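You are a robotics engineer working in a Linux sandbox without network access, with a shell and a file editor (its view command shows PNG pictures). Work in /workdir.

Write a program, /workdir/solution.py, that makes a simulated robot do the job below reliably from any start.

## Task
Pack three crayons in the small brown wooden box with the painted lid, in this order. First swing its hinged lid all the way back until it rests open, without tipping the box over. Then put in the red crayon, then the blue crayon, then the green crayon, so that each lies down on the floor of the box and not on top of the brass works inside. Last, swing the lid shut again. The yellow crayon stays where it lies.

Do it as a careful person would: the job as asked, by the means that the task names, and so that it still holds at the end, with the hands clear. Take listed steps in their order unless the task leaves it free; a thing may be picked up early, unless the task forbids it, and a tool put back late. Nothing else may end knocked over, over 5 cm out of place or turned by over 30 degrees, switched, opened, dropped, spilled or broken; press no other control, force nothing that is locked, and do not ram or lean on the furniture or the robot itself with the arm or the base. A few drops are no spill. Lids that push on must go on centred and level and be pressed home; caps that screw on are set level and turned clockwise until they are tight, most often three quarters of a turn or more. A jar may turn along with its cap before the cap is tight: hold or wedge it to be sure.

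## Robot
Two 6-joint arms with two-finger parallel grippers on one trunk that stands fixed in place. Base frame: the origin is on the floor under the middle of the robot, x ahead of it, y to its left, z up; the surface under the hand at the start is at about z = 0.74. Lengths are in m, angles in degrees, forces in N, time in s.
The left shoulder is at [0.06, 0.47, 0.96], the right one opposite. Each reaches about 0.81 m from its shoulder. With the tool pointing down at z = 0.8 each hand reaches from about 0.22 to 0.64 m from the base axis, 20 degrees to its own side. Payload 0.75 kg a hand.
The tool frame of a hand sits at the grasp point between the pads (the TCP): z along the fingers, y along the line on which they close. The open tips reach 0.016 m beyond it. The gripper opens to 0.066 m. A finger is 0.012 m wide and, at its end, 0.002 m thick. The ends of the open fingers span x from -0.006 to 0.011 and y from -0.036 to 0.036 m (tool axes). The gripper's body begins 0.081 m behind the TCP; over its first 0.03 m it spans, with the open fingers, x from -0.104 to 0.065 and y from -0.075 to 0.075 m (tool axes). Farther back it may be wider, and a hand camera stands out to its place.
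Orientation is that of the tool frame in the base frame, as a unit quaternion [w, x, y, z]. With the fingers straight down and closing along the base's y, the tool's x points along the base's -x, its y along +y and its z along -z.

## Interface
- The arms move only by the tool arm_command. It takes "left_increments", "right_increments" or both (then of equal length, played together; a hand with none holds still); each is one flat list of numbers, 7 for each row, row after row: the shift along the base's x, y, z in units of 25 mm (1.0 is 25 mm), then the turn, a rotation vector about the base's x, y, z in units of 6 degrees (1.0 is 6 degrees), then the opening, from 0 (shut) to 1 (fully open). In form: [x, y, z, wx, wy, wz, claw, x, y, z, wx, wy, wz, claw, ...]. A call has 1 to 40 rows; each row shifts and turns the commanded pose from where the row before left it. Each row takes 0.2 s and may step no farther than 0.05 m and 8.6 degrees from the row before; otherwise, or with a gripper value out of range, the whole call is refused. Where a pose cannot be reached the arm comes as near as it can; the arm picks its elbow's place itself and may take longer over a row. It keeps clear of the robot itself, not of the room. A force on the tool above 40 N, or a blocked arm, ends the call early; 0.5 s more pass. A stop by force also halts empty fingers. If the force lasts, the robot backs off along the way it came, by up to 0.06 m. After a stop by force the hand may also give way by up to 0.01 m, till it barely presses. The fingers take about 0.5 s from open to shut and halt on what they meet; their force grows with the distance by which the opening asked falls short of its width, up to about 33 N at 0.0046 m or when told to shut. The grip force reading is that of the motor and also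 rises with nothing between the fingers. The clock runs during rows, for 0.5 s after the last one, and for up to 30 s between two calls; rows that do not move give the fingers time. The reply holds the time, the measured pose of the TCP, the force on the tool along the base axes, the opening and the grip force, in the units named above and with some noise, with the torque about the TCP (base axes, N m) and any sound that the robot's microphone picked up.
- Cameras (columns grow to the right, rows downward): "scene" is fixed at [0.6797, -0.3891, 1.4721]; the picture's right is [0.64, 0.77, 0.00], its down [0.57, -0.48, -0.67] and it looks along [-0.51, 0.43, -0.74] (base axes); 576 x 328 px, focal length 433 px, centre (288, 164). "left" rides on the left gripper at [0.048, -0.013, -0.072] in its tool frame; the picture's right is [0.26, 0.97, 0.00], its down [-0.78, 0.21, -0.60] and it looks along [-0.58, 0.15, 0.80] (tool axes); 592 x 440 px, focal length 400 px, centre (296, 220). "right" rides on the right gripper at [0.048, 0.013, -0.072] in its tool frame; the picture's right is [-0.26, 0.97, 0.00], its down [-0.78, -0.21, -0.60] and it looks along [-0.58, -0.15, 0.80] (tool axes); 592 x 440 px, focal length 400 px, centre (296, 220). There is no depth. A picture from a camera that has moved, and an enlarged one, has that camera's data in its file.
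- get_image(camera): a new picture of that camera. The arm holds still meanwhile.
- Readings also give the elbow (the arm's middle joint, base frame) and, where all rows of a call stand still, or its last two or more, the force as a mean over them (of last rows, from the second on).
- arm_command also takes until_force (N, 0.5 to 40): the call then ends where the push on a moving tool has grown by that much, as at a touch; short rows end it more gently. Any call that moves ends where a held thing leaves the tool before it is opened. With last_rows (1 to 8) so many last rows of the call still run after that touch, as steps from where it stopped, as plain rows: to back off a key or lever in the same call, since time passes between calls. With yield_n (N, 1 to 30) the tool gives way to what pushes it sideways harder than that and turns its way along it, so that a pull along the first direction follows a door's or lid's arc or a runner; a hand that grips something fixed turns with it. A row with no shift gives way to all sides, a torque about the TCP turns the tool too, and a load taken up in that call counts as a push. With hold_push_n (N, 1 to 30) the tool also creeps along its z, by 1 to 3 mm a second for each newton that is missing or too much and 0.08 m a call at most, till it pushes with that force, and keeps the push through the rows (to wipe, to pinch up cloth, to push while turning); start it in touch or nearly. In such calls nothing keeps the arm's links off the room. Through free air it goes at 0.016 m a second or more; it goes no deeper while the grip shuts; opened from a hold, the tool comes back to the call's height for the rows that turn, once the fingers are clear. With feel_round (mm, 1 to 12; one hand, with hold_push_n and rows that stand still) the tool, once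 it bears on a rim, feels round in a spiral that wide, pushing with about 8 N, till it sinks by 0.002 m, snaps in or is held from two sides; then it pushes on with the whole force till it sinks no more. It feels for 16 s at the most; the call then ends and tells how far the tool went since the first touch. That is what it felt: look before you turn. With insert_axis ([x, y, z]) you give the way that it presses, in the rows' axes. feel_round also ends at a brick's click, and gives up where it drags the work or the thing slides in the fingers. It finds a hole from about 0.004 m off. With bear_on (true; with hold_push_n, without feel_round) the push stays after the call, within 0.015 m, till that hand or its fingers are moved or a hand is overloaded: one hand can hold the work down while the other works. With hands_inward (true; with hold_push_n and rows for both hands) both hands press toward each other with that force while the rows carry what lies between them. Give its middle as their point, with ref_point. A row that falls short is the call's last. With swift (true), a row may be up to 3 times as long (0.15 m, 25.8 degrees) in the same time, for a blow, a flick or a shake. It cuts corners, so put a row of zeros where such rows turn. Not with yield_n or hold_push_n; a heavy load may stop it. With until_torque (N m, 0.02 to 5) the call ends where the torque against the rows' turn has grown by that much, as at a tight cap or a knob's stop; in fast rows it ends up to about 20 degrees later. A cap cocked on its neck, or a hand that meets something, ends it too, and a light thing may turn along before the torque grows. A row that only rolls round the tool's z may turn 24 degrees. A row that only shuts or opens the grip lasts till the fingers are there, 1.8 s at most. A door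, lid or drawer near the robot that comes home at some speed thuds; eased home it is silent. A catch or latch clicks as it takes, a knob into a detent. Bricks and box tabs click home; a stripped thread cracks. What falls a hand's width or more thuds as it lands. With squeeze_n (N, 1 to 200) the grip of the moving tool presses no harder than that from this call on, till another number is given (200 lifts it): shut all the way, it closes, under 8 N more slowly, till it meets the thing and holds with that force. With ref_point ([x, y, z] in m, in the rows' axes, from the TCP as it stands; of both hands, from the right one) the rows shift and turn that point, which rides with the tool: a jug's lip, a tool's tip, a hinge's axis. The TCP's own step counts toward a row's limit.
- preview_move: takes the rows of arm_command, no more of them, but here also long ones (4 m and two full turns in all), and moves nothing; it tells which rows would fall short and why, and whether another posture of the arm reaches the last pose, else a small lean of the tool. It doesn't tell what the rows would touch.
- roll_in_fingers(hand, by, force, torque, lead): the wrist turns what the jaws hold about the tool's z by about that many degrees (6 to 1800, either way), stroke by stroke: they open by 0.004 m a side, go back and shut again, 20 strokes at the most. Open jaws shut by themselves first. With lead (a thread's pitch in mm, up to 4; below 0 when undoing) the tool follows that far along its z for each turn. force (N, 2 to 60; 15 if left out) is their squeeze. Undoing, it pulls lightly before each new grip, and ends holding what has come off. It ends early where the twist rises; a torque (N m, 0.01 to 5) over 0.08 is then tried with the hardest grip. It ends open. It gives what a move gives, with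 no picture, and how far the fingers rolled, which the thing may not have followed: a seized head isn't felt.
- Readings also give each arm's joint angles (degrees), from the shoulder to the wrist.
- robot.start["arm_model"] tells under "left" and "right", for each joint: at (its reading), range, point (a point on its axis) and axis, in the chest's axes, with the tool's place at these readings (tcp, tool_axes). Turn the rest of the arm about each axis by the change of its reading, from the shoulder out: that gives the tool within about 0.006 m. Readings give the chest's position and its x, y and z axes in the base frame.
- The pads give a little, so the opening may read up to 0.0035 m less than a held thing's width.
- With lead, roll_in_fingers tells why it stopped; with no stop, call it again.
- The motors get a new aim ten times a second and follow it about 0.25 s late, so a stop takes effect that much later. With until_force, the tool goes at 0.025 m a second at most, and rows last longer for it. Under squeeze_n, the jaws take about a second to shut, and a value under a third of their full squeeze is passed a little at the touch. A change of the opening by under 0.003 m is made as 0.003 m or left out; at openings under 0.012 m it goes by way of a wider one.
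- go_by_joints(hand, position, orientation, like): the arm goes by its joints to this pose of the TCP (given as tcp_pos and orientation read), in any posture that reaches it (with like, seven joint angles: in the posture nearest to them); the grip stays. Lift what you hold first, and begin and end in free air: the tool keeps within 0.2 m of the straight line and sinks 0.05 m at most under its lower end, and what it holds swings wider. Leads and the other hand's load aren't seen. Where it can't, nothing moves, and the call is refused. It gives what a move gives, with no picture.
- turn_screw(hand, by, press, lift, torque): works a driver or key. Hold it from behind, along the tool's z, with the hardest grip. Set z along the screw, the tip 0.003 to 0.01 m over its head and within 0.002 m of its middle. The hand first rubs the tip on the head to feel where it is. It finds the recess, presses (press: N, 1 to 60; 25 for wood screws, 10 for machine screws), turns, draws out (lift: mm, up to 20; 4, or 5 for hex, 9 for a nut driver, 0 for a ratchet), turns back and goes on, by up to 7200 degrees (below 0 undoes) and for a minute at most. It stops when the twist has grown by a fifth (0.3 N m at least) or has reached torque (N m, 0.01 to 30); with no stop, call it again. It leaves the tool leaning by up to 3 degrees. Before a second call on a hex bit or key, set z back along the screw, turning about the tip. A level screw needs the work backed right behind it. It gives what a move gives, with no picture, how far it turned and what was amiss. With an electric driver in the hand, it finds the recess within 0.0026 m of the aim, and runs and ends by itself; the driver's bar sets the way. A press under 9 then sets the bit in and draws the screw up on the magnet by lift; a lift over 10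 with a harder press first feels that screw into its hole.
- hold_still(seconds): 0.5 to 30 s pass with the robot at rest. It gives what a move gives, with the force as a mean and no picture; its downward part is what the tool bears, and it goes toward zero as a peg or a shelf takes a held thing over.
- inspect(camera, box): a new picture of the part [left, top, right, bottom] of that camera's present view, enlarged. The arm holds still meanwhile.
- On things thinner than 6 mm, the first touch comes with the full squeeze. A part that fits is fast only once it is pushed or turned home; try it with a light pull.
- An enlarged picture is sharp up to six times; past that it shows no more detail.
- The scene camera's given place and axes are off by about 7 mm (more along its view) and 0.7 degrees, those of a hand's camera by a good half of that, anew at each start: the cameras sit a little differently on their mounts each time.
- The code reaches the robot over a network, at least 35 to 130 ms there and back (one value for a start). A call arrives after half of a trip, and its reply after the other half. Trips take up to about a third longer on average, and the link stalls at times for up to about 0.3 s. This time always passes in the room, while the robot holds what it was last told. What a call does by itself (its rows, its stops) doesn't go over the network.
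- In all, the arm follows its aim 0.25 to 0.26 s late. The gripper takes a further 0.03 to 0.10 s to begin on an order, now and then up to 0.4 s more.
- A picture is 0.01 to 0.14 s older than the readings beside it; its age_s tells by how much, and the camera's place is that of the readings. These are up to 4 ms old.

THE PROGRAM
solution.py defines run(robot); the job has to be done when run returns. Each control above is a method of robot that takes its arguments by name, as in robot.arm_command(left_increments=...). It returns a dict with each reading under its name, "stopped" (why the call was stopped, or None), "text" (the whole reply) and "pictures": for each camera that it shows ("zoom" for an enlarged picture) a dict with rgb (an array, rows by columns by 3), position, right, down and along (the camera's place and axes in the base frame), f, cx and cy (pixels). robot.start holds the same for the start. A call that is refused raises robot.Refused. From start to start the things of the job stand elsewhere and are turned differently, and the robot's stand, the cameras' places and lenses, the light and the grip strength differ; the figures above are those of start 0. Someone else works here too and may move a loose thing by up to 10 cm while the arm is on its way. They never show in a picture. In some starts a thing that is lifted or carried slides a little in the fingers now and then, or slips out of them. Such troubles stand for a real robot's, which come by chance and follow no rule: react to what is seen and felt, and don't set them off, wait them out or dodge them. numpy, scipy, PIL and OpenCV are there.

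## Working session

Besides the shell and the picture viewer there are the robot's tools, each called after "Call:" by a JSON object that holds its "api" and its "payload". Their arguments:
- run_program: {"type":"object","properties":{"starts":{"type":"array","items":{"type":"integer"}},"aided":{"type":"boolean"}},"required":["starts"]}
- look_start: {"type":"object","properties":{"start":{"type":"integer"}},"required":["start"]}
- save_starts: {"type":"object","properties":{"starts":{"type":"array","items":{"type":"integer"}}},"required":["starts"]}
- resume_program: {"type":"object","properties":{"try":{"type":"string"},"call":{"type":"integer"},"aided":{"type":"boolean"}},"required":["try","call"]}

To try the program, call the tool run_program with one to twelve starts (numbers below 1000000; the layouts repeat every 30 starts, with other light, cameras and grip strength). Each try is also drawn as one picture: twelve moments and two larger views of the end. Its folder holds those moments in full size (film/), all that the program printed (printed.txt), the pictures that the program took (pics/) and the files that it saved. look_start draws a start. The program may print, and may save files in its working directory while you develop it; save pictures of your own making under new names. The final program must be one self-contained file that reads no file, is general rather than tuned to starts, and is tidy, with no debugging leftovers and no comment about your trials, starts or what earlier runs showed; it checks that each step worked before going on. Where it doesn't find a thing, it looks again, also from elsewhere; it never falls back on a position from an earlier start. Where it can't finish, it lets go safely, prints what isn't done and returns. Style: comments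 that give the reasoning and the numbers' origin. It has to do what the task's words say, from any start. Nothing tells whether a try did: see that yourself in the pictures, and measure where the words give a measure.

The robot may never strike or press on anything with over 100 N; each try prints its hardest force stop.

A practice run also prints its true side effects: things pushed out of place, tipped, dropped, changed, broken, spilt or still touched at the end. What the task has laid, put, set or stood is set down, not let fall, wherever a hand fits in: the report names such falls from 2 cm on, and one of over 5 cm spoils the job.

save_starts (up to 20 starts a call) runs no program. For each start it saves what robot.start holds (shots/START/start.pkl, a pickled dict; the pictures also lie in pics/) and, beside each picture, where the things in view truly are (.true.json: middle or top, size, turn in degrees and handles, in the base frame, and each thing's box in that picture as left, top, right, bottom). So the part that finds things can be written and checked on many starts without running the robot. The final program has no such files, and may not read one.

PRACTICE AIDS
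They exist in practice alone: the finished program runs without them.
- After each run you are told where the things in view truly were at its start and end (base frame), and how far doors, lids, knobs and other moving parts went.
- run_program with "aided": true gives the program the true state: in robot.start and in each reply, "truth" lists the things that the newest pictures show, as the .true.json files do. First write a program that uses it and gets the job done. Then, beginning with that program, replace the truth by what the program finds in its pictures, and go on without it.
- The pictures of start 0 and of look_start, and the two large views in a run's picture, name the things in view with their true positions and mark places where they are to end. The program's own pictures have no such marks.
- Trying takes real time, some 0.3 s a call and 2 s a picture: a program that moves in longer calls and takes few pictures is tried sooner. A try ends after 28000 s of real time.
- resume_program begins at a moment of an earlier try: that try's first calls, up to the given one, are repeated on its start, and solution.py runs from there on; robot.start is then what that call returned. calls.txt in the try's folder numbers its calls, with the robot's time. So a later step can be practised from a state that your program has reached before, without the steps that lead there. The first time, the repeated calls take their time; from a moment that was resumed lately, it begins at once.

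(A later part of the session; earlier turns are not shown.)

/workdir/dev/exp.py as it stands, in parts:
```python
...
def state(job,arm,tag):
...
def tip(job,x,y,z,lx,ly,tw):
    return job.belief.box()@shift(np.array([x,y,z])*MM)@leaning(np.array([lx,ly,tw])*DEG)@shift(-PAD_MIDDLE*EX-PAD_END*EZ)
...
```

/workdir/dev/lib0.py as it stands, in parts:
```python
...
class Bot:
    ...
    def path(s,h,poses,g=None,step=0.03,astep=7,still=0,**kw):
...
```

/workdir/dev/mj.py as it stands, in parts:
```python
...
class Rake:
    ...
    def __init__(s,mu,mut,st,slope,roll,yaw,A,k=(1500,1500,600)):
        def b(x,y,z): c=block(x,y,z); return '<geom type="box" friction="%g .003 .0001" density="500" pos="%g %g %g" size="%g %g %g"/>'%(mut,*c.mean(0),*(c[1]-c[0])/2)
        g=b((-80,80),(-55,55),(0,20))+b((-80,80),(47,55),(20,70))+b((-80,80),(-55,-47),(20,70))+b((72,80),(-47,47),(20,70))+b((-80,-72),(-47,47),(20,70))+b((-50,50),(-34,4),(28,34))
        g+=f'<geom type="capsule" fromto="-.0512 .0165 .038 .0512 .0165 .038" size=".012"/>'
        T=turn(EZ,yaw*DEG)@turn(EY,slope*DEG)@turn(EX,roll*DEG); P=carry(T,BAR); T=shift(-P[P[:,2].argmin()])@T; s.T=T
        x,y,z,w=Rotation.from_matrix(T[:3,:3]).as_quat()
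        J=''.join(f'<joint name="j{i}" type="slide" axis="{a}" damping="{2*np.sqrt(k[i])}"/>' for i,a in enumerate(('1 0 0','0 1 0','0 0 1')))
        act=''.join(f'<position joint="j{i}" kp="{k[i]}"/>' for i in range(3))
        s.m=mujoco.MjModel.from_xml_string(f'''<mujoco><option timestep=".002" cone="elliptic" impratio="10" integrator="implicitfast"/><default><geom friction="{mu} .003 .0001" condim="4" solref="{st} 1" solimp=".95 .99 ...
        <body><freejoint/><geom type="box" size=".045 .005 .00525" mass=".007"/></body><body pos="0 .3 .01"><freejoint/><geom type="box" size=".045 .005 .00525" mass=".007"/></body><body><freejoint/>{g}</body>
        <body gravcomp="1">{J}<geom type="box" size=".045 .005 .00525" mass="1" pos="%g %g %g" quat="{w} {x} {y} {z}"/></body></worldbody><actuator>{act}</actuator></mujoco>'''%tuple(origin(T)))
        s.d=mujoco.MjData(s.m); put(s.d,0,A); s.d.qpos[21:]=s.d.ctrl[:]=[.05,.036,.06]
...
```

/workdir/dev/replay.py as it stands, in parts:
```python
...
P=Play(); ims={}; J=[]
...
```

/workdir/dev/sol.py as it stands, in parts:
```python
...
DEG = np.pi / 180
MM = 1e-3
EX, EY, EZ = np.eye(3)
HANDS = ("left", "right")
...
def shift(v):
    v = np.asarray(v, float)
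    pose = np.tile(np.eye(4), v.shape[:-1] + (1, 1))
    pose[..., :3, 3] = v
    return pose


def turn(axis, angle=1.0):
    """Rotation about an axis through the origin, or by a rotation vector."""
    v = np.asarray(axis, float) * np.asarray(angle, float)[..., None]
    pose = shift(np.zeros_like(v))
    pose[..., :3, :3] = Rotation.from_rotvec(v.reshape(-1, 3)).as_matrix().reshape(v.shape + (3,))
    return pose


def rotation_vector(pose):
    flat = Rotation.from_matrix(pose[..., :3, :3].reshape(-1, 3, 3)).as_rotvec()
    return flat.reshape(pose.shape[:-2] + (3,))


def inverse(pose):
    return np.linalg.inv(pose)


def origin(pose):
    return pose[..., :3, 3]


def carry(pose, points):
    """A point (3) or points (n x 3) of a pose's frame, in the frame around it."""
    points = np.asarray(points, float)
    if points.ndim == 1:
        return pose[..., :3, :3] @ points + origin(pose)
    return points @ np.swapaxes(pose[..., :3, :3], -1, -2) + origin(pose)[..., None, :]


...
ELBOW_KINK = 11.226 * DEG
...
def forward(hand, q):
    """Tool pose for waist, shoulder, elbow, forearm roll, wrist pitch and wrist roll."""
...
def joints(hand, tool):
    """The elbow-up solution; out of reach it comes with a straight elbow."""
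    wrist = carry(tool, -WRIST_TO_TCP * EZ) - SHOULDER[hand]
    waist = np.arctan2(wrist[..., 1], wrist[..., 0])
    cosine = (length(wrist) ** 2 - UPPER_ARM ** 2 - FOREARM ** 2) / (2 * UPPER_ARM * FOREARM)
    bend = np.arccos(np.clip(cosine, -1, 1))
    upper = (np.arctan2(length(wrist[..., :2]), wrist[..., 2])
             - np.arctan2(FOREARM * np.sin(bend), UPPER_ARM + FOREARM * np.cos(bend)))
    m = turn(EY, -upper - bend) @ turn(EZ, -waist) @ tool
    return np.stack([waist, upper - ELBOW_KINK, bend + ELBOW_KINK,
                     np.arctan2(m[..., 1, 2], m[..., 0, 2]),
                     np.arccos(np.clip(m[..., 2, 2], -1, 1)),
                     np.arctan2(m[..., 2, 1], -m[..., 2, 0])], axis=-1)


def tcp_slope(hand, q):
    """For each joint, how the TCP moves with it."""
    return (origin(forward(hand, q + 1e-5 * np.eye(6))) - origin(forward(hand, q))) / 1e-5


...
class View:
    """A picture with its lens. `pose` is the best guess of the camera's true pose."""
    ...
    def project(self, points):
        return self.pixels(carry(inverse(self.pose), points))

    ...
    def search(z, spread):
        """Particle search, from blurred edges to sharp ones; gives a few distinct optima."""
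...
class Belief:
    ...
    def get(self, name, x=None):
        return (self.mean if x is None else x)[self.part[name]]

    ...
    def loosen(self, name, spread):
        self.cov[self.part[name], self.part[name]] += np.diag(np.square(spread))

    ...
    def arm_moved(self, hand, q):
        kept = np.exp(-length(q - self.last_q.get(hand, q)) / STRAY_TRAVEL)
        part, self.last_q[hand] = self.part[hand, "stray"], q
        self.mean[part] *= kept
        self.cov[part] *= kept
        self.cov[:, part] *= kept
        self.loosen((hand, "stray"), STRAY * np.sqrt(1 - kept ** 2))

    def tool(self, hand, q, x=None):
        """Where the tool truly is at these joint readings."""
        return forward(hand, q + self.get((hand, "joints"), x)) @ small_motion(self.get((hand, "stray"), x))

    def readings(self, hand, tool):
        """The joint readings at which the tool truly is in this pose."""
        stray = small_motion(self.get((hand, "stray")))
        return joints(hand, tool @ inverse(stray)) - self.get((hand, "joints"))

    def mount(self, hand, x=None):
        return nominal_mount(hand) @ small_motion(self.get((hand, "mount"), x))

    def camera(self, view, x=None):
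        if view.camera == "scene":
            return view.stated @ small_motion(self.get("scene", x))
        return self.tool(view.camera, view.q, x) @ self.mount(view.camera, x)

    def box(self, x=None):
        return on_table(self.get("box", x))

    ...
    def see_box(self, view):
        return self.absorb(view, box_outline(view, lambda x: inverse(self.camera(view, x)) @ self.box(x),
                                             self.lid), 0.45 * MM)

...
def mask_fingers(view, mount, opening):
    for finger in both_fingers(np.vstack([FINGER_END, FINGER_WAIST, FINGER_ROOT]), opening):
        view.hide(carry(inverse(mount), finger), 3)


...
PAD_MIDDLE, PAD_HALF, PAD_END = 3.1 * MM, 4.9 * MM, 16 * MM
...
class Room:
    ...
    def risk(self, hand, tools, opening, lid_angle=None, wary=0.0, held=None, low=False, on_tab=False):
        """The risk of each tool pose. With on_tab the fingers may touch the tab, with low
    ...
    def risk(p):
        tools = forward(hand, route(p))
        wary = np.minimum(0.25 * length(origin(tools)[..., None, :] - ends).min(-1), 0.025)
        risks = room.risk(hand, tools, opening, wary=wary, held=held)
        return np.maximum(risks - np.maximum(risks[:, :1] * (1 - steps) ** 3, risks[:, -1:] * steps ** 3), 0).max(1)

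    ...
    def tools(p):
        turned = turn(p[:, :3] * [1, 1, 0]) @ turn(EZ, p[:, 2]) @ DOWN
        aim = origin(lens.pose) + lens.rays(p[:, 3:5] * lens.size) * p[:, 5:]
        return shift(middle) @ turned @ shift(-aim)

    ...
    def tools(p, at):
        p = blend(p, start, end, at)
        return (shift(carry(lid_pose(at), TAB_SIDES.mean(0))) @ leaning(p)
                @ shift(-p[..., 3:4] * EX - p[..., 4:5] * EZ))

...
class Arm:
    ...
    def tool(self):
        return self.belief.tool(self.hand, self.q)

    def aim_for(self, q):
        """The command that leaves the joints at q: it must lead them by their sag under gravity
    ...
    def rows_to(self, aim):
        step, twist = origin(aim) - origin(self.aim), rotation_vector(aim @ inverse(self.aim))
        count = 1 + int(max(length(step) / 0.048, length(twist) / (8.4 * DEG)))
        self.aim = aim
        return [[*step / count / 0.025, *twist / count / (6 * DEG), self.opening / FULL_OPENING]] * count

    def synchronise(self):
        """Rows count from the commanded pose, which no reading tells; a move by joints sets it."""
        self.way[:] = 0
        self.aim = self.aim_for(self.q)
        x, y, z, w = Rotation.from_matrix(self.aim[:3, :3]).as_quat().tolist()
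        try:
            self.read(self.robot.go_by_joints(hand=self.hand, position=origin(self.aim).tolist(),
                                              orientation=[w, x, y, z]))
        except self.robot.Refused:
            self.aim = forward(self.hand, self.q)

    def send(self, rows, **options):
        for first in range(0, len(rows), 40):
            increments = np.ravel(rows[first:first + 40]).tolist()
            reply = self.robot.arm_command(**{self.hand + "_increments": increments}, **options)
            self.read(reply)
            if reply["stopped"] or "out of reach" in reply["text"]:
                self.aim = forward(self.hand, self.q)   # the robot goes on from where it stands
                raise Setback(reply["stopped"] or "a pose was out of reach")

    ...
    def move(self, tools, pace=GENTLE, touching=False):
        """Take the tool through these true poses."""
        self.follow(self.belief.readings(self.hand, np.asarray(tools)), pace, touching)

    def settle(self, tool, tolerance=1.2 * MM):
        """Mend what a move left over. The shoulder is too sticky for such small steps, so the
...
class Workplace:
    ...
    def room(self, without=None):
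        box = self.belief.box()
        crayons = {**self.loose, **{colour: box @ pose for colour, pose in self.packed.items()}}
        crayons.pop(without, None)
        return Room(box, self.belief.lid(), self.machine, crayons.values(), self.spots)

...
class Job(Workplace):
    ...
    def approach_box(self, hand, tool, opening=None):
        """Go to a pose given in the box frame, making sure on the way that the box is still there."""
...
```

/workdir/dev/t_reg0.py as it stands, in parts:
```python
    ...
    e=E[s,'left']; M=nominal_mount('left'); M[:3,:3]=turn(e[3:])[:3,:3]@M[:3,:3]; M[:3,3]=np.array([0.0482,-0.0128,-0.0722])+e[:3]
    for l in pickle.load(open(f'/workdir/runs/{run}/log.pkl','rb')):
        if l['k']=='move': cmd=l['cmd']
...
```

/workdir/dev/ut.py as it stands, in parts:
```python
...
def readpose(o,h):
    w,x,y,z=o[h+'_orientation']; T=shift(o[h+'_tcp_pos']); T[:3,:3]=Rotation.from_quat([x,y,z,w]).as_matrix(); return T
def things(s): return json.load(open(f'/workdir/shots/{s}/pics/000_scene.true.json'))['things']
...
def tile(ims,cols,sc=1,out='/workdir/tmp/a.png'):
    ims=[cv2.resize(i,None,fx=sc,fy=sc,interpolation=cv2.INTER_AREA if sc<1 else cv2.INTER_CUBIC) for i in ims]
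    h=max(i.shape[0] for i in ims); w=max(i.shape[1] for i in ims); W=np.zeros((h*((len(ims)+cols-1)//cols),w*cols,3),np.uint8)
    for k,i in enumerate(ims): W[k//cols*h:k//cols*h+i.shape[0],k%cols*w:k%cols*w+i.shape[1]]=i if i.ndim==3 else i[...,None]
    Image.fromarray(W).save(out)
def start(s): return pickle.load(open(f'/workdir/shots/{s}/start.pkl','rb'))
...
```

```bash
cd /workdir; cat src/p3_find.py; cat dev/replay.py; cd dev; OMP_NUM_THREADS=1 python - <<'E'
from ut import *
L=pickle.load(open('/workdir/runs/019_start0/log.pkl','rb'))
p=L[129][2]['pictures']['zoom']; print(p['f'],p['cx'],p['cy'])
im=np.array(p['rgb'],np.uint8)
# rectify at z=38 using the believed camera
import harness
S=pickle.load(open('/workdir/runs/014_start0/states.pkl','rb'))[98]; b=S['belief']
q=[joints('left',readpose(e[2],'left')) for e in L[:129] if 'left_tcp_pos' in e[2]][-1]
b.arm_moved('left',q); b.loosen('box',[.003,.003,.03])
v=View(L[128][2]['pictures']['left'],'left',q); v.rgb[...,1]*=S['gains']['left']; v.pose=b.camera(v); mask_fingers(v,b.mount('left'),.066); print(b.see_box(v))
z=View(p,'left',q); z.pose=b.camera(v)
X,Y=np.meshgrid(np.arange(-65,65,.1),np.arange(50,-15,-.1)); P=np.stack([X,Y,38+0*X],-1)*MM
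uv=z.project(carry(b.box(),P.reshape(-1,3))).reshape(*X.shape,2).astype(np.float32)
o=cv2.remap(im,uv,None,cv2.INTER_CUBIC)
for x in (-50,50): cv2.line(o,((x+65)*10,0),((x+65)*10,650),(0,255,255),1)
for y in (6,30): cv2.line(o,(0,(50-y)*10),(1300,(50-y)*10),(0,255,255),1)
print(carry(inverse(b.box()),origin(z.pose))); tile([o],1)
E
```

```text
# ---------------------------------------------------------------------------
# Finding things by their colours
# ---------------------------------------------------------------------------

# Range of hue in degrees and least saturation. In balanced pictures the table's hue
# is 27 to 32 and that of the box 14 to 20, or down to -10 where the window glares on it.
SHADES = {"lacquer": (-30, 23.5, 0.07), "table": (24, 37, 0.2), "brass": (40, 70, 0.12),
          "red": (-22, 10, 0.42), "blue": (198, 250, 0.3), "green": (75, 165, 0.25),
          "yellow": (37, 62, 0.4), "enamel": (165, 215, 0.09)}


def ramp(x, low, high):
    return np.clip((x - low) / (high - low), 0, 1)


def green_gain(rgb):
    """The gain on green that brings the table's hue to 30 degrees; None if little table shows."""
    red, green, blue = np.moveaxis(rgb[::3, ::3], -1, 0)
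    hue = 60 * (green - blue) / np.maximum(red - blue, 1)
    wood = (blue < 0.7 * red) & (blue > 0.25 * red) & (red > 70) & (red < 245) & (np.abs(hue - 32) < 10)
    return np.median((red + blue)[wood] / 2 / green[wood]) if wood.mean() > 0.08 else None


def shade_map(view, name):
    """How much each pixel has that shade, from 0 to 1; "pale" is the log of the least channel."""
    if name not in view.shades:
        hue, saturation, value = cv2.split(cv2.cvtColor(view.rgb, cv2.COLOR_RGB2HSV))
        if name == "pale":
            shade = np.log(view.rgb.min(-1) + 10)
        elif name == "white":
            shade = ramp(saturation, 0.25, 0.15) * ramp(value, 60, 100)
        else:
            low, high, least = SHADES[name]
            # Wood turns yellower in the shade, where it is also more saturated.
            hue = hue - 13 * (saturation - 0.55) - (low + high) / 2
            shade = (ramp((high - low) / 2 - np.abs((hue + 180) % 360 - 180), -2.5, 2.5)
                     * ramp(saturation, 0.7 * least, 1.3 * least) * ramp(saturation * value, 6, 16))
        view.shades[name] = shade.astype(np.float32)
    return view.shades[name]


def evidence(view, name, points, chance, counts=True):
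    """Mean excess of a shade over chance at these points; unseen points say nothing."""
    uv = view.project(points)
    return ((sample(shade_map(view, name), uv) - chance) * (view.shows(uv, 1) & counts)).mean(-1)


def halo(view, poses, name, cuboid, gap):
    """Evidence of a shade just outside a cuboid's silhouette."""
    outer = grown(cuboid, gap)
    points = lattice(outer, (5, 5, 3))
    points = points[(np.isclose(points, outer[0]) | np.isclose(points, outer[1])).sum(1) >= 2]
    eyes = carry(inverse(poses), origin(view.pose))[:, None]
    return evidence(view, name, carry(poses, points), 0.1, ~blocked_by(grown(cuboid, gap / 3), eyes, points))


def find_machine(views, before=None):
    """The pose of the sewing machine, the one tall thing next to the work, or None."""
    head = lattice(grown(MACHINE_HEAD, -10 * MM), (3, 3, 3))
    white = np.vstack([lattice(block((-82, 82), (-180, 197), (60, 60)), (2, 8, 1)),
                       lattice(block((-25, 25), (-170, 30), (230, 230)), (2, 4, 1))])

    def score(places):
        poses = on_table(places)
        return sum(evidence(view, "enamel", carry(poses, head), 0.3)
                   - halo(view, poses, "enamel", MACHINE_HEAD, 20 * MM)
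                   + 0.5 * evidence(view, "white", carry(poses, white), 0.6)
                   - evidence(view, "table", carry(poses, white), 0)
                   + halo(view, poses, "table", MACHINE_BED, 20 * MM) for view in views)

    place, value = optimise(score, scatter([0.3, -0.8, -np.pi], [0.9, 0.8, np.pi], 8000),
                            [0.04, 0.04, 0.3], rounds=7, keep=40)
    return on_table(place) if value > 0.55 else before


def box_score(view, poses, lid_angle):
    """How much a picture looks like the box in each of these poses: about 0.7 at best."""
    walls = lattice(grown(BODY, -6 * MM), (5, 4, 2))
    walls = walls[(np.abs(walls[:, :2]) > 0.8 * BODY[1, :2]).any(1)]
    plain = np.vstack([lattice(block((-72, 72), (-47, -36), (80, 80)), (6, 2, 1)),
                       lattice(block((-8, 22), (-15, 47), (80, 80)), (2, 4, 1))])
    flowers = np.array([(-60, 37, 81), (-72, 15, 81), (-60, -8, 81), (-37, 28, 81), (-50, 3, 81)]) * MM
    tab = lattice(block((-16, 16), (-65, -59), (78, 78)), (6, 2, 1))
    lids, shut = poses @ lid_pose(lid_angle), lid_angle < 20 * DEG
    wood = np.concatenate([carry(poses, walls), carry(lids, plain)], axis=1)
    around = np.array([BODY[0], LID[1]]) if shut else BODY
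    marks = (-evidence(view, "lacquer", carry(lids, flowers), 0.5) if shut
             else evidence(view, "brass", carry(poses, BARREL_AXIS + along_crayon(range(-40, 41, 20))), 0.2))
    body = (evidence(view, "lacquer", wood, 0.25) - 0.4 * evidence(view, "red", wood, 0)
            + 0.3 * evidence(view, "white", carry(lids, plain), 0)   # glare can bleach the whole lid
            - halo(view, poses, "lacquer", around, 12 * MM))
    return body + ramp(body, 0, 0.2) * (0.2 * halo(view, poses, "table", around, 12 * MM) + 0.15 * marks
                                        + 0.2 * evidence(view, "brass", carry(lids, tab), 0.3))


def find_box(views, lid_angle):
    """The box's most likely x, y and turn within the arms' reach, and its score."""
    def score(places):
        return sum(box_score(view, on_table(places), lid_angle) for view in views)

    place, _ = optimise(score, scatter([0.2, -0.5, -np.pi], [0.8, 0.5, np.pi], 4000), [0.02, 0.02, 0.4], 2)
    return optimise(score, place + scatter([-0.035, -0.035, -np.pi], [0.035, 0.035, np.pi], 3000),
                    [0.006, 0.006, 0.12], keep=40)


def crayon_score(view, colour, poses, seen=None):
    """How much a picture looks like a crayon in each of these poses: 1 at best, 0 if unseen."""
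    wax = along_crayon([-42, -37, -13, -6, 1, 8, 15, 22, 29, 35, 40])
    band = along_crayon([-28, -25, -22])
    axis = carry(poses, np.vstack([wax, band, along_crayon([-53, -60, 52, 59])]))
    across = unit(np.cross(poses[:, :3, 0], origin(poses) - origin(view.pose)))[:, None]
    flanks = [axis[:, 1:12:2] + side * 11 * MM * across for side in (-1, 1)]
    points = np.concatenate([axis, *flanks], axis=1)
    uv = view.project(points)
    shown = view.shows(uv, 1) & (seen(points) if seen else True)
    shade, pale = sample(shade_map(view, colour), uv), sample(shade_map(view, "pale"), uv)
    on_wax, on_band, outside = slice(0, 11), slice(11, 14), slice(14, None)
    wax_pale = (pale * shown)[:, on_wax].sum(1) / np.maximum(shown[:, on_wax].sum(1), 1)
    paper = ramp(pale[:, on_band] - wax_pale[:, None], 0.2, 1.0) * (1 - 0.5 * shade[:, on_band])
    coloured = ((shade - 0.35) * shown)[:, on_wax].mean(1)
    return (coloured + np.clip(coloured, 0, 0.5) * ((paper - 0.3) * shown[:, on_band]).mean(1)
            - 0.8 * (shade * shown)[:, outside].mean(1))


def find_crayon_on_table(view, colour):
    """The place (as for crayon_pose) and score of the best match within the arms' reach."""
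    rows, columns = np.nonzero((shade_map(view, colour) > 0.5) & (view.hidden == 0))
    spots = view.at_height(np.stack([columns, rows], axis=1), TABLE_Z + CRAYON_RADIUS)
    spots = spots[distance_to(block((150, 800), (-600, 600), (0, 1000)), spots) < 0]
    if len(spots) < 8:
        return None, 0.0
    # One seed for each 6 mm of table, so that a near blotch cannot crowd out a far crayon.
    spots = spots[np.unique(np.rint(spots / (6 * MM)), axis=0, return_index=True)[1]]
    spots = spots[::1 + len(spots) // 1200]
    seeds = np.array([[*spot, heading, 0] for spot in spots for heading in np.arange(24) * 15 * DEG])
    around = lattice(block((-40, 40), (-20, 20), (-5, -5)), (4, 2, 1))

    def score(places):
        # The cloth's flowers and leaves have the crayons' colours too, but no table around them.
        poses = crayon_pose(places)
        return crayon_score(view, colour, poses) + 0.4 * evidence(view, "table", carry(poses, around), 1)

    return optimise(score, seeds, [4 * MM, 4 * MM, 0, 7 * DEG, 0], keep=60)


def find_crayon_in_box(views, colour, box, seen):
    """The same for a crayon lying or leaning anywhere in the box; seen belongs to each view."""
    def score(places):
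        poses = crayon_pose(places)
        sunk = np.maximum(3 * MM - distance_to_box(carry(poses, along_crayon([-38, -12, 12, 34]))), 0).max(1)
        return np.mean([crayon_score(view, colour, box @ poses, shown) for view, shown in zip(views, seen)],
                       axis=0) - 40 * sunk

    lying = [[*middle, np.arctan2(*inward[:2]) + way, 0] for middle, inward in SLOTS.values() for way in (0, np.pi)]
    spread = np.array([14 * MM, 7 * MM, 5 * MM, 5 * DEG, 2 * DEG])
    crowds = (np.vstack([place + scatter(-spread * [1, 1, 0, 1, 1], spread, 250) for place in lying]),
              scatter([-0.07, -0.05, 0.025, -np.pi, -0.8], [0.07, 0.05, 0.078, np.pi, 0.8], 20000))
    place, value = max((optimise(score, crowd, [4 * MM, 4 * MM, 4 * MM, 8 * DEG, 8 * DEG], 7, keep=50)
                        for crowd in crowds), key=lambda found: found[1])
    return crayon_place(box @ crayon_pose(place)), value
"""replay.py run [cols scale idx...]: rerun sol on a log; overlay the fits at these calls"""
from ut import *
import glob,harness,os
d=glob.glob(f'/workdir/runs/{sys.argv[1]}')[0]; L=pickle.load(open(d+'/log.pkl','rb'))
want=set()
for a in sys.argv[4:]:
    lo,hi=(a.split('-')*2)[:2]; want|=set(range(int(lo),int(hi)+1))
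class End(BaseException): pass
class Play:
    class Refused(Exception): pass
    def __init__(s): s.start=L[0][2]; s.i=0; s.last=L[0][2]
    def __getattr__(s,n):
        def call(**k):
            pic=n in('get_image','inspect')
            if s.i+1>=len(L) or (want and s.i>max(want)+1): raise End
            if not pic and L[s.i+1][0] in('get_image','inspect'): return s.last
            while True:
                s.i+=1
                if s.i>=len(L): raise End
                if not pic: s.last=L[s.i][2]; return s.last
                if L[s.i][0]==n and L[s.i][1]['camera']==k['camera']: return L[s.i][2]
                if L[s.i][0] in('get_image','inspect'): print('DIVERGED at',s.i); raise End
                for a in J[0].arms.values(): a.read(L[s.i][2])
        return call
P=Play(); ims={}; J=[]
wi=sol.Workplace.__init__
def w2(s,r): J.append(s); wi(s,r)
sol.Workplace.__init__=w2
vi=sol.View.__init__
def v2(s,*a,**k): vi(s,*a,**k); s.idx=P.i
sol.View.__init__=v2
ff=sol.fit_outline
def f2(view,outline,mean,cov,*a,**k):
    r=ff(view,outline,mean,cov,*a,**k)
    if view.idx in want:
        kinds=outline(r[0])[2]; key=(view.idx,view.camera,'f' if len(kinds) and kinds.max()==0 else 'c' if len(kinds) and kinds.max()>4 else 'b')
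        if key[2]!='f' and (key not in ims or r[2]>ims[key][0]+.12):
            im=((np.clip(view.rgb,0,255)/255)**.7*255).astype(np.uint8); im[cv2.morphologyEx(view.hidden,cv2.MORPH_GRADIENT,np.ones((2,2),np.uint8))>0]=(90,90,255)
            draw(view,outline,mean,im,(255,0,255)); draw(view,outline,r[0],im,(0,255,0)); ims[key]=(r[2],label(im,f'{key} {r[2]:.2f}'))
    return r
sol.fit_outline=f2
os.chdir('/workdir/tmp')
try: harness.run(P)
except End: pass
if ims: tile([i for _,i in ims.values()],int(sys.argv[2]),float(sys.argv[3]))
1000.2 219.8 487.3
0.7052631578947368
[-0.0131  0.002   0.2538]
```

View /workdir/tmp/a.png

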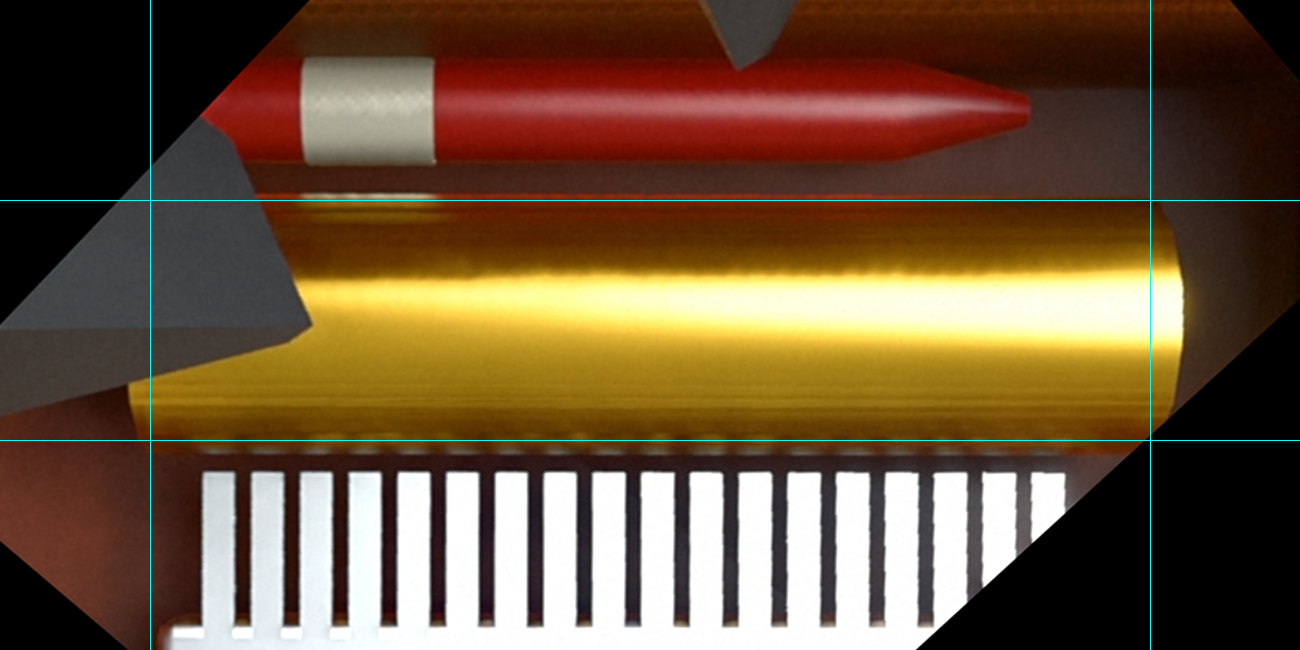

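```bash
cd /workdir
cat >> dev/exp.py <<'E'
def force(job,h): return [e[2][h+'_contact_force'] for e in job.robot.log if h+'_contact_force' in e[2]][-1]
def probe8(job):
    h='left'; arm=job.arms[h]; best=[]
    for tw in (-180,-90,0,90):
        for lx in (20,25,30):
            for ly in (-12,-20,-28):
                best.append((job.room(without='blue').risk(h,np.array([tip(job,67,35,z,lx,ly,tw) for z in (36,50,65,90)]),0).max(),lx,ly,tw))
    c,*L=min(best); sol.print(c,L)
    job.approach_box(h,inverse(job.belief.box())@tip(job,62,30,95,*L),0)
    arm.move(tip(job,66,35,72,*L)); arm.settle(tip(job,66.5,35,70,*L)); state(job,arm,'hover')
    for z in (58,48,40,32,24,16,8,0,-8):
        try: arm.move(tip(job,66.5,35,z,*L),2*MM,True)
        except Setback as e: sol.print(e); break
        state(job,arm,f'z {z} F {force(job,h)} tip {(carry(inverse(job.belief.box())@arm.tool(),PAD_MIDDLE*EX+PAD_END*EZ)/MM).round()}')
        if carry(inverse(job.belief.box())@arm.tool(),PAD_MIDDLE*EX+PAD_END*EZ)[2]<.036: break
    arm.move(tip(job,60,30,95,*L)); state(job,arm,'after')
E
sed -i 's/o+=f" {harness.fmt((carry(inverse(B),t\[.centre.\])\/MM).round(1))} yaw/if not(SKIP and abs(carry(inverse(B),t["centre"])[1])>.035): &/' dev/exp.py; sed -i '2a SKIP=True' dev/exp.py
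cat > solution.py <<'E'
import sys; sys.path.insert(0,'/workdir/dev')
import harness, exp
def run(robot): harness.run(robot,('014_start0',119),exp.probe8)
E
head -14 dev/exp.py
```

```text
import harness, sol
from sol import *
SKIP=True
def state(job,arm,tag):
    R=job.robot; R.get_image(camera=arm.hand); T1=R.truth; 
    if sum(t['name']=='music box' for t in T1)==0: R.get_image(camera='scene')
    B,tilt=harness.tbox(R.truth); b=[t for t in R.truth if t['name']=='music box'][0]
    o=f"box {b['centre']} {b['yaw']} {tilt} |"
    for t in R.truth:
        if t['name']=='wax crayon' and length(origin(B)-t['centre'])<.15:
            if not(SKIP and abs(carry(inverse(B),t["centre"])[1])>.035): o+=f" {harness.fmt((carry(inverse(B),t['centre'])/MM).round(1))} yaw {(t['yaw']+90-b['yaw']+180)%360-180:.0f} tilt {t['tilt']} z {harness.fmt((np.array(t['foot_top_z'])-.74)/MM)} |"
    if job.held is not None: o+=' believed tip '+harness.fmt((carry(inverse(job.belief.box())@arm.tool()@job.held,CRAYON_HALF*EX)/MM).round(1))
    sol.print(tag,*o.split('|'))
def at(job,x,y,z,head,slope,roll=0):
```

Call:
{"api": "resume_program", "payload": {"try": "014_start0", "call": 119, "aided": true}}

```text
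start 0: the program ran to its end; ended at 368 s after 27 calls; force stops 1, the hardest at 40 N; side effects: none; picture: runs/020_start0/film.png
truly, at the start (base frame, m): music box lid middle [0.454, 0.03, 0.816], turned to -0.0 degrees (shut 0.0, open 100.0); wax crayon middle [0.328, -0.197, 0.745], turned 22.0 degrees; music box middle [0.455, 0.031, 0.775], turned -37.0 degrees; wax crayon middle [0.321, 0.222, 0.745], turned 128.0 degrees; wax crayon middle [0.278, 0.091, 0.745], turned -180.0 degrees; sewing run button middle [0.505, -0.21, 0.93], slid to -0.0 (shut 0.0, open 0.003); presser foot middle [0.571, -0.164, 0.858], slid to 0.0003 (shut 0.0, open 0.016); music box crank middle [0.542, -0.013, 0.769], turned to -0.0 degrees (shut 0.0, open 360.0); wax crayon middle [0.33, 0.32, 0.745], turned 90.0 degrees; wool ball middle [0.483, 0.324, 0.764], turned 91.0 degrees; sewing machine middle [0.552, -0.315, 0.876], turned -90.0 degrees; wool ball middle [0.482, 0.418, 0.767], turned 90.0 degrees
truly, at the end (base frame, m): music box lid middle [0.518, 0.081, 0.866], turned to 100.0 degrees (shut 0.0, open 100.0); wax crayon middle [0.495, 0.062, 0.765], turned -133.0 degrees; music box middle [0.47, 0.029, 0.775], turned -43.0 degrees; wax crayon middle [0.519, -0.015, 0.79], turned 140.0 degrees; wax crayon middle [0.278, 0.091, 0.745], turned -180.0 degrees; music box barrel middle [0.482, 0.042, 0.778], turned to -0.0 degrees (shut 0.0, open 360.0); music box crank middle [0.552, -0.024, 0.769], turned to -0.0 degrees (shut 0.0, open 360.0); stitch dial middle [0.485, -0.465, 0.9], turned to 0.0 degrees (shut 0.0, open 180.0); bobbin winder middle [0.56, -0.44, 1.014], slid to 0.0 (shut 0.0, open 0.02); sewing hand wheel middle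 [0.56, -0.534, 0.945], turned to 0.0 degrees (shut 0.0, open 360.0); wool ball middle [0.483, 0.324, 0.764], turned 91.0 degrees; sewing machine middle [0.552, -0.315, 0.876], turned -90.0 degrees; sewing machine switch middle [0.456, -0.465, 0.77], turned to -10.0 degrees (shut -10.0, open 10.0); wool winder middle [0.63, 0.345, 0.765], turned -90.0 degrees; wax crayon middle [0.33, 0.32, 0.745], turned 90.0 degrees; cotton reel middle [0.39, -0.6, 0.762], turned 90.0 degrees
truly, parts that move: music box lid turns from 0 (shut) to 100 (open) degrees: -0 at the start, -0 to 100 on the way, 100 at the end; sewing run button slides from 0 (shut) to 3 (open) mm: -0 at the start, -0 to -0 on the way, -0 at the end; presser foot slides from 0 (shut) to 16 (open) mm: 0.3 at the start, 0.3 to 0.3 on the way, 0.3 at the end; music box crank turns from 0 (shut) to 360 (open) degrees: -0 at the start, -0 to -0 on the way, -0 at the end; music box barrel turns from 0 (shut) to 360 (open) degrees: 0 at the start, 0 to 0 on the way, -0 at the end; stitch dial turns from 0 (shut) to 180 (open) degrees: 0 at the start, 0 to 0 on the way, 0 at the end; bobbin winder slides from 0 (shut) to 20 (open) mm: 0 at the start, 0 to 0 on the way, 0 at the end; sewing hand wheel turns from 0 (shut) to 360 (open) degrees: 0 at the start, 0 to 0 on the way, 0 at the end
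1.6548166307903538 [25, -20, -180]
hover box [0.459, 0.035, 0.775] -40.0 0   [67.5 0.5 43] yaw -90 tilt 23 z [21 65]  
z 58 F [-17.0, 19.9, 7.1] tip [62. 37. 59.] box [0.459, 0.035, 0.775] -40.0 0   [67.5 0.5 44] yaw -91 tilt 16 z [26 62]  
z 48 F [-2.7, 3.4, 8.8] tip [70. 36. 60.] box [0.462, 0.034, 0.775] -41.0 0   [66.6 -0.4 44] yaw -90 tilt 15 z [27 61]  
z 40 F [4.0, -9.0, 12.4] tip [68. 38. 52.] box [0.462, 0.034, 0.775] -41.0 0   [65.9 0.4 46] yaw -91 tilt 18 z [36 55]  
z 32 F [-11.1, 14.2, 17.4] tip [68. 39. 51.] box [0.462, 0.034, 0.775] -41.0 0   [66.6 -0.4 46] yaw -91 tilt 18 z [38 54]  
z 24 F [-1.0, -2.2, 14.0] tip [75. 39. 51.] box [0.466, 0.031, 0.775] -42.0 0   [65.9 0.1 47] yaw -90 tilt 18 z [39 54]  
z 16 F [-9.3, 13.3, 19.4] tip [74. 39. 49.] box [0.466, 0.031, 0.775] -42.0 0   [66.6 0.8 47] yaw -89 tilt 20 z [37 58]  
z 8 F [8.2, -10.5, 20.2] tip [79. 39. 47.] box [0.469, 0.029, 0.775] -43.0 0   [65.8 1.2 48] yaw -88 tilt 20 z [35 62]  
stopped in row 26 (left hand): the force on the tool passed its limit at 40 N (the readings are from after the
after box [0.47, 0.029, 0.775] -43.0 0   [65.8 1.2 50] yaw -87 tilt 19 z [34 67]  
calls 147 cpu 1
```

```bash
cd /workdir/dev; cat > t_k.py <<'E'
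from ut import *
def jac(h,q):
    T=forward(h,q); Ts=forward(h,q+1e-5*np.eye(6))
    return np.hstack([origin(Ts)-origin(T),rotation_vector(Ts@inverse(T))])/1e-5
rows=[]
for run,c0 in (('020_start0',119),('014_start0',7),('014_start17',None)):
    L=pickle.load(open(f'/workdir/runs/{run}/log.pkl','rb')); S=pickle.load(open(f'/workdir/runs/{run.replace("020","014")}/states.pkl','rb')); c0=c0 or min(S); S=S[c0]
    aim={h:S['arms'][h].aim for h in HANDS}
    for n,k,o in L[c0+1:]:
        if n=='go_by_joints':
            w,x,y,z=k['orientation']; aim[k['hand']]=shift(k['position'])@turn(Rotation.from_quat([x,y,z,w]).as_rotvec())
        if n!='arm_command': continue
        for h in HANDS:
            if h+'_increments' in k:
                for r in np.reshape(k[h+'_increments'],(-1,7)):
                    p=origin(aim[h])+r[:3]*.025; aim[h]=turn(r[3:6]*6*DEG)@aim[h]; aim[h][:3,3]=p
                if o['stopped'] or 'out of reach' in o['text']: aim[h]=readpose(o,h); continue
                q=joints(h,readpose(o,h)); tau=jac(h,q)@np.r_[o[h+'_contact_force'],o[h+'_moment']]
                rows.append([*(joints(h,aim[h])-q),*tau,np.sin(q[1]+ELBOW_KINK),np.sin(q[1]+q[2]),np.sin(q[1]+q[2]+q[4])])
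R=np.array(rows); print(len(R))
for j in range(6):
    A=np.c_[R[:,6+j],R[:,12:]]; w=np.ones(len(R))
    for _ in range(10):
        c=np.linalg.lstsq(A*w[:,None],R[:,j]*w,rcond=None)[0]; e=A@c-R[:,j]; w=1/np.sqrt(1+(e/.002)**2)
    print(j,'k',-1/c[0],c[1:]/DEG,'res',np.median(abs(e))/DEG,'range',R[:,6+j].min(),R[:,6+j].max())
E
OMP_NUM_THREADS=1 python t_k.py
```

```text
Traceback (most recent call last):
  File "/workdir/dev/t_k.py", line 7, in <module>
    L=pickle.load(open(f'/workdir/runs/{run}/log.pkl','rb')); S=pickle.load(open(f'/workdir/runs/{run.replace("020","014")}/states.pkl','rb')); c0=c0 or min(S); S=S[c0]
                                                                            ~~~~^^^^^^^^^^^^^^^^^^^^^^^^^^^^^^^^^^^^^^^^^^^^^^^^^^^^^^^^^^^^^
FileNotFoundError: [Errno 2] No such file or directory: '/workdir/runs/014_start17/states.pkl'
```

```bash
cd /workdir/dev; sed -i "s/,('014_start17',None)//" t_k.py; OMP_NUM_THREADS=1 python t_k.py
```

```text
207
0 k 1117.0190280281463 [-0.0184  0.1463 -0.2474] res 0.1332622893833558 range -4.501383562415281 3.7106719612776864
1 k 216.41691804308752 [ 0.1773 -1.1859 -0.0551] res 0.5889980888100543 range -14.869790590092283 4.004842193278245
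2 k 601.4036826187879 [-0.0716 -0.4038  0.0903] res 0.2718744564106094 range -11.17258453561898 6.986971779351017
3 k 157.65354889114096 [ 0.0678 -0.0341  0.0315] res 0.1780989567955512 range -0.8199155726369061 2.2622372469426133
4 k 32290.462820051474 [-0.0796  0.0431 -0.1587] res 0.23549752096746207 range -5.7005488852026565 6.0921801226509835
5 k 35.06079509348917 [ 0.1182 -0.0324 -0.1539] res 0.22595963075328884 range -0.37327711219485793 0.16211122702548045
```

```bash
cd /workdir/dev; cat >> t_k.py <<'E'
for r in R[3:16]: print((r[:6]/DEG).round(2),r[6:12].round(2))
print(start(0)['arm_model']['left'] if 0 else [k for k in start(0)])
E
OMP_NUM_THREADS=1 python t_k.py | tail -14; python - <<'E'
import pickle
L=pickle.load(open('/workdir/runs/020_start0/log.pkl','rb'))
print(L[141][2]['text']); print(L[142][2]['text'])
E
```

```text
[ 0.39  0.31 -2.04 -0.06  0.33  0.57] [ 1.61  1.45  4.2  -0.24  4.28  0.01]
[ 0.33 -1.34 -2.07 -0.02  0.75  0.55] [-3.44 -2.83 -6.31  0.2  -5.7  -0.01]
[ 0.01 -0.48 -0.94  0.43 -0.41 -0.04] [ 2.81  2.8   6.2  -0.22  6.09  0.01]
[ 0.37 -1.67 -2.02  0.29  0.39  0.26] [-0.08  2.88  1.73 -0.52  0.26  0.01]
[ 0.4   0.1  -0.57 -0.03 -0.53  0.11] [ 1.71 -0.39  3.85 -0.16  5.1  -0.03]
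[ 0.08 -0.43  0.56 -0.25 -1.22 -0.53] [ 0.53 -4.7  -1.76  0.88  0.91  0.05]
[ 0.39  0.24  0.79 -0.55 -0.82  0.12] [-2.14 -9.09 -6.13  1.06 -1.92 -0.02]
[ 0.13  1.45 -0.6  -1.23 -0.39  0.46] [ 1.82 -8.06 -1.52  1.49  3.28  0.03]
[ 0.31  1.44 -0.95 -1.12 -0.04  0.73] [-1.43 -9.22 -5.14  1.18 -0.76 -0.  ]
[ 0.06  2.53 -0.55 -1.74  0.04  0.76] [  2.02 -10.18  -3.23   1.8    2.29  -0.06]
[-0.04  2.18 -0.27 -1.49 -0.64  0.36] [ -0.86 -14.87  -9.73   2.26  -2.73  -0.08]
[-0.14 -2.17  0.53 -0.16  0.42  0.42] [-1.2   1.08 -2.68  0.06 -3.98  0.  ]
[-0.18 -0.49 -1.05  0.01  0.26 -0.11] [0.33 0.68 3.6  0.37 2.7  0.01]
['stopped', 'text', 'time', 'left_tcp_pos', 'left_orientation', 'left_contact_force', 'left_moment', 'left_grip_width', 'left_gripper_force', 'left_joint angles', 'left_elbow', 'right_tcp_pos', 'right_orientation', 'right_contact_force', 'right_moment', 'right_grip_width', 'right_gripper_force', 'right_joint angles', 'right_elbow', 'chest position', 'chest axes', 'pictures', 'arm_model']
taken
time: 359.4
left_tcp_pos: [0.533, 0.013, 0.8005]
left_orientation: [-0.153, 0.874, -0.379, 0.262]
left_contact_force: [8.2, -10.5, 20.2]
left_mean force: [3.44, -5.13, 20.47]
left_moment: [0.35, 0.18, 0.36]
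left_grip_width: 0.0
left_gripper_force: 2.9
left_joint angles: [52.7, 66.1, 0.0, 36.2, -34.3, 62.6, -162.1]
left_elbow: [0.2409, 0.233, 1.027]
right_tcp_pos: [0.2963, -0.4073, 1.0911]
right_orientation: [0.001, -0.015, 0.999, 0.047]
right_contact_force: [0.3, 0.6, -0.2]
right_mean force: [0.31, 0.01, 0.24]
right_moment: [0.0, -0.01, -0.01]
right_grip_width: 0.0657
right_gripper_force: 0.0
right_joint angles: [10.5, -22.2, 0.0, 106.5, 5.4, 94.7, 9.2]
right_elbow: [0.0031, -0.4809, 1.26]
left joints allow a turn about the tool's z of: [10.0, -330.0]
chest position: [-0.0006, -0.0001, 0.9599]
chest axes: [[1.0, 0.0, 0.0005], [0.0, 1.0, -0.0002], [-0.0005, 0.0002, 1.0]]
```

```bash
cd /workdir
cat >> dev/exp.py <<'E'
import re
K=np.array([1000,220,1000,70,1000,35.])
def mforce(job,h):
    for e in job.robot.log[::-1]:
        m=re.search(h+r'_mean force: (\[.*\])',e[2].get('text',''))
        if m: return m.group(1)
def bear(arm,tools,F,n=6):
    rows=[]; F0=getattr(arm,'F',0); arm.F=F; tools=np.reshape(tools,(-1,4,4))
    for i,f in enumerate(np.linspace(F0,F,max(n,len(tools))+1)[1:]):
        q=arm.belief.readings(arm.hand,tools[min(i,len(tools)-1)]); arm.way[:]=[0,1,0,0,0,0]
        rows+=arm.rows_to(arm.aim_for(q+tcp_slope(arm.hand,q)@(-f*EZ)/K))
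    arm.send(rows+3*arm.rows_to(arm.aim))
def probe9(job):
    h='left'; arm=job.arms[h]; best=[]; X,Y=65,12
    for tw in range(-180,180,30):
        for lx in (0,10,15,20,25,30):
            for ly in (0,-6,-12,-20,-28):
                best.append((job.room(without='blue').risk(h,np.array([tip(job,X,Y,z,lx,ly,tw) for z in (38,50,65,90)]),0).max()+(lx*lx+ly*ly)/3000,lx,ly,tw))
    c,*L=min(best); sol.print(c,L)
    def now(): return carry(inverse(job.belief.box())@arm.tool(),PAD_MIDDLE*EX+PAD_END*EZ)/MM
    job.approach_box(h,inverse(job.belief.box())@tip(job,60,Y,95,*L),0)
    arm.move(tip(job,X,Y,65,*L)); arm.settle(tip(job,X,Y,62,*L)); state(job,arm,'hover')
    arm.move(tip(job,X,Y,54,*L),2*MM,True)
    try:
        for F in (5,10,15,20,24,27,30,33):
            bear(arm,tip(job,X,Y,now()[2],*L),F)
            state(job,arm,f'F {F} {mforce(job,h)} tip {now().round(1)}')
            if F>=20:
                bear(arm,[tip(job,X,Y+d,now()[2],*L) for d in (2,3,0,-3,-3,0,3,3,0,-3,-3,0)],F)
                state(job,arm,f'  W {mforce(job,h)} tip {now().round(1)}')
            if now()[2]<36: break
    except Setback as e: sol.print(e)
    arm.move(tip(job,58,Y,95,*L)); state(job,arm,'after')
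E
sed -i 's/probe8/probe9/' solution.py
```

```text
(no output)
```

Call:
{"api": "resume_program", "payload": {"try": "014_start0", "call": 119, "aided": true}}

```text
start 0: the program ran to its end; ended at 372 s after 38 calls; force stops 1, the hardest at 40 N; side effects: none; picture: runs/021_start0/film.png
truly, at the start (base frame, m): music box lid middle [0.454, 0.03, 0.816], turned to -0.0 degrees (shut 0.0, open 100.0); wax crayon middle [0.328, -0.197, 0.745], turned 22.0 degrees; music box middle [0.455, 0.031, 0.775], turned -37.0 degrees; wax crayon middle [0.321, 0.222, 0.745], turned 128.0 degrees; wax crayon middle [0.278, 0.091, 0.745], turned -180.0 degrees; sewing run button middle [0.505, -0.21, 0.93], slid to -0.0 (shut 0.0, open 0.003); presser foot middle [0.571, -0.164, 0.858], slid to 0.0003 (shut 0.0, open 0.016); music box crank middle [0.542, -0.013, 0.769], turned to -0.0 degrees (shut 0.0, open 360.0); wax crayon middle [0.33, 0.32, 0.745], turned 90.0 degrees; wool ball middle [0.483, 0.324, 0.764], turned 91.0 degrees; sewing machine middle [0.552, -0.315, 0.876], turned -90.0 degrees; wool ball middle [0.482, 0.418, 0.767], turned 90.0 degrees
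truly, at the end (base frame, m): music box lid middle [0.504, 0.089, 0.866], turned to 100.0 degrees (shut 0.0, open 100.0); wax crayon middle [0.483, 0.069, 0.765], turned -130.0 degrees; music box middle [0.459, 0.035, 0.775], turned -40.0 degrees; wax crayon middle [0.509, -0.01, 0.773], turned 140.0 degrees; wax crayon middle [0.278, 0.091, 0.745], turned -180.0 degrees; music box barrel middle [0.47, 0.048, 0.778], turned to -0.0 degrees (shut 0.0, open 360.0); music box crank middle [0.544, -0.013, 0.769], turned to -0.1 degrees (shut 0.0, open 360.0); presser foot middle [0.571, -0.164, 0.858], slid to 0.0003 (shut 0.0, open 0.016); stitch dial middle [0.485, -0.465, 0.9], turned to 0.0 degrees (shut 0.0, open 180.0); bobbin winder middle [0.56, -0.44, 1.014], slid to 0.0 (shut 0.0, open 0.02); sewing hand wheel middle [0.56, -0.534, 0.945], turned to 0.0 degrees (shut 0.0, open 360.0); wool ball middle [0.483, 0.324, 0.764], turned 91.0 degrees; sewing machine middle [0.552, -0.315, 0.876], turned -90.0 degrees; sewing machine switch middle [0.456, -0.465, 0.77], turned to -10.0 degrees (shut -10.0, open 10.0); wool winder middle [0.63, 0.345, 0.765], turned -90.0 degrees; wax crayon middle [0.33, 0.32, 0.745], turned 90.0 degrees
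truly, parts that move: music box lid turns from 0 (shut) to 100 (open) degrees: -0 at the start, -0 to 100 on the way, 100 at the end; sewing run button slides from 0 (shut) to 3 (open) mm: -0 at the start, -0 to -0 on the way, -0 at the end; presser foot slides from 0 (shut) to 16 (open) mm: 0.3 at the start, 0.3 to 0.3 on the way, 0.3 at the end; music box crank turns from 0 (shut) to 360 (open) degrees: -0 at the start, -0.1 to -0 on the way, -0.1 at the end; music box barrel turns from 0 (shut) to 360 (open) degrees: 0 at the start, 0 to 0 on the way, -0 at the end; stitch dial turns from 0 (shut) to 180 (open) degrees: 0 at the start, 0 to 0 on the way, 0 at the end; bobbin winder slides from 0 (shut) to 20 (open) mm: 0 at the start, 0 to 0 on the way, 0 at the end; sewing hand wheel turns from 0 (shut) to 360 (open) degrees: 0 at the start, 0 to 0 on the way, 0 at the end
0.7601089338748057 [20, -28, -90]
hover box [0.458, 0.036, 0.775] -40.0 0   [66.8 1.3 43] yaw -90 tilt 23 z [20 66]  
F 5 [-2.32, 4.06, 9.04] tip [64.1 12.  52.7] box [0.458, 0.036, 0.775] -40.0 0   [67.5 0.5 43] yaw -90 tilt 23 z [20 65]  
F 10 [-3.93, 3.89, 13.81] tip [65.  11.6 51.4] box [0.458, 0.035, 0.775] -40.0 0   [66.8 1.3 42] yaw -90 tilt 22 z [20 64]  
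F 15 [-8.45, 13.09, 17.6] tip [65.1 11.4 50.1] box [0.458, 0.035, 0.775] -40.0 0   [66.8 1.3 41] yaw -91 tilt 21 z [20 62]  
F 20 [-2.34, 2.91, 22.67] tip [65.5 11.1 49.3] box [0.458, 0.035, 0.775] -40.0 0   [67.5 0.5 41] yaw -91 tilt 20 z [20 61]  
  W [-2.22, 2.48, 21.92] tip [65.6 10.6 48.4] box [0.458, 0.035, 0.775] -40.0 0   [66.7 -0.2 40] yaw -91 tilt 19 z [20 60]  
F 24 [2.98, -3.89, 26.57] tip [65.6 10.4 47.6] box [0.459, 0.035, 0.775] -40.0 0   [66.6 -1.6 39] yaw -91 tilt 19 z [20 59]  
  W [4.84, -6.57, 26.13] tip [65.7  9.9 46.6] box [0.459, 0.035, 0.775] -40.0 0   [66.6 -1.6 38] yaw -91 tilt 17 z [20 57]  
F 27 [-10.31, 15.09, 28.11] tip [65.9  9.9 45.8] box [0.459, 0.035, 0.775] -40.0 0   [66.6 -1.6 38] yaw -91 tilt 16 z [20 56]  
  W [-7.73, 10.63, 28.17] tip [66.1 10.1 44.6] box [0.459, 0.035, 0.775] -40.0 0   [67.2 -2.3 37] yaw -90 tilt 15 z [20 54]  
F 30 [-7.42, 9.17, 31.52] tip [66.3  9.8 43.4] box [0.459, 0.035, 0.775] -40.0 0   [67.2 -2.3 36] yaw -90 tilt 14 z [20 52]  
  W [-9.18, 13.96, 30.41] tip [66.4 10.2 42.4] box [0.459, 0.035, 0.775] -40.0 0   [67.2 -2.3 35] yaw -90 tilt 12 z [20 50]  
F 33 [6.7, -9.91, 34.57] tip [66.7 10.6 41.2] box [0.459, 0.035, 0.775] -40.0 0   [67.2 -2.3 34] yaw -90 tilt 11 z [20 48]  
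stopped in row 12 (left hand): the force on the tool passed its limit at 40 N (the readings are from after the
after box [0.459, 0.035, 0.775] -40.0 0   [67.2 -2.3 33] yaw -90 tilt 10 z [20 46]  
calls 158 cpu 1
```

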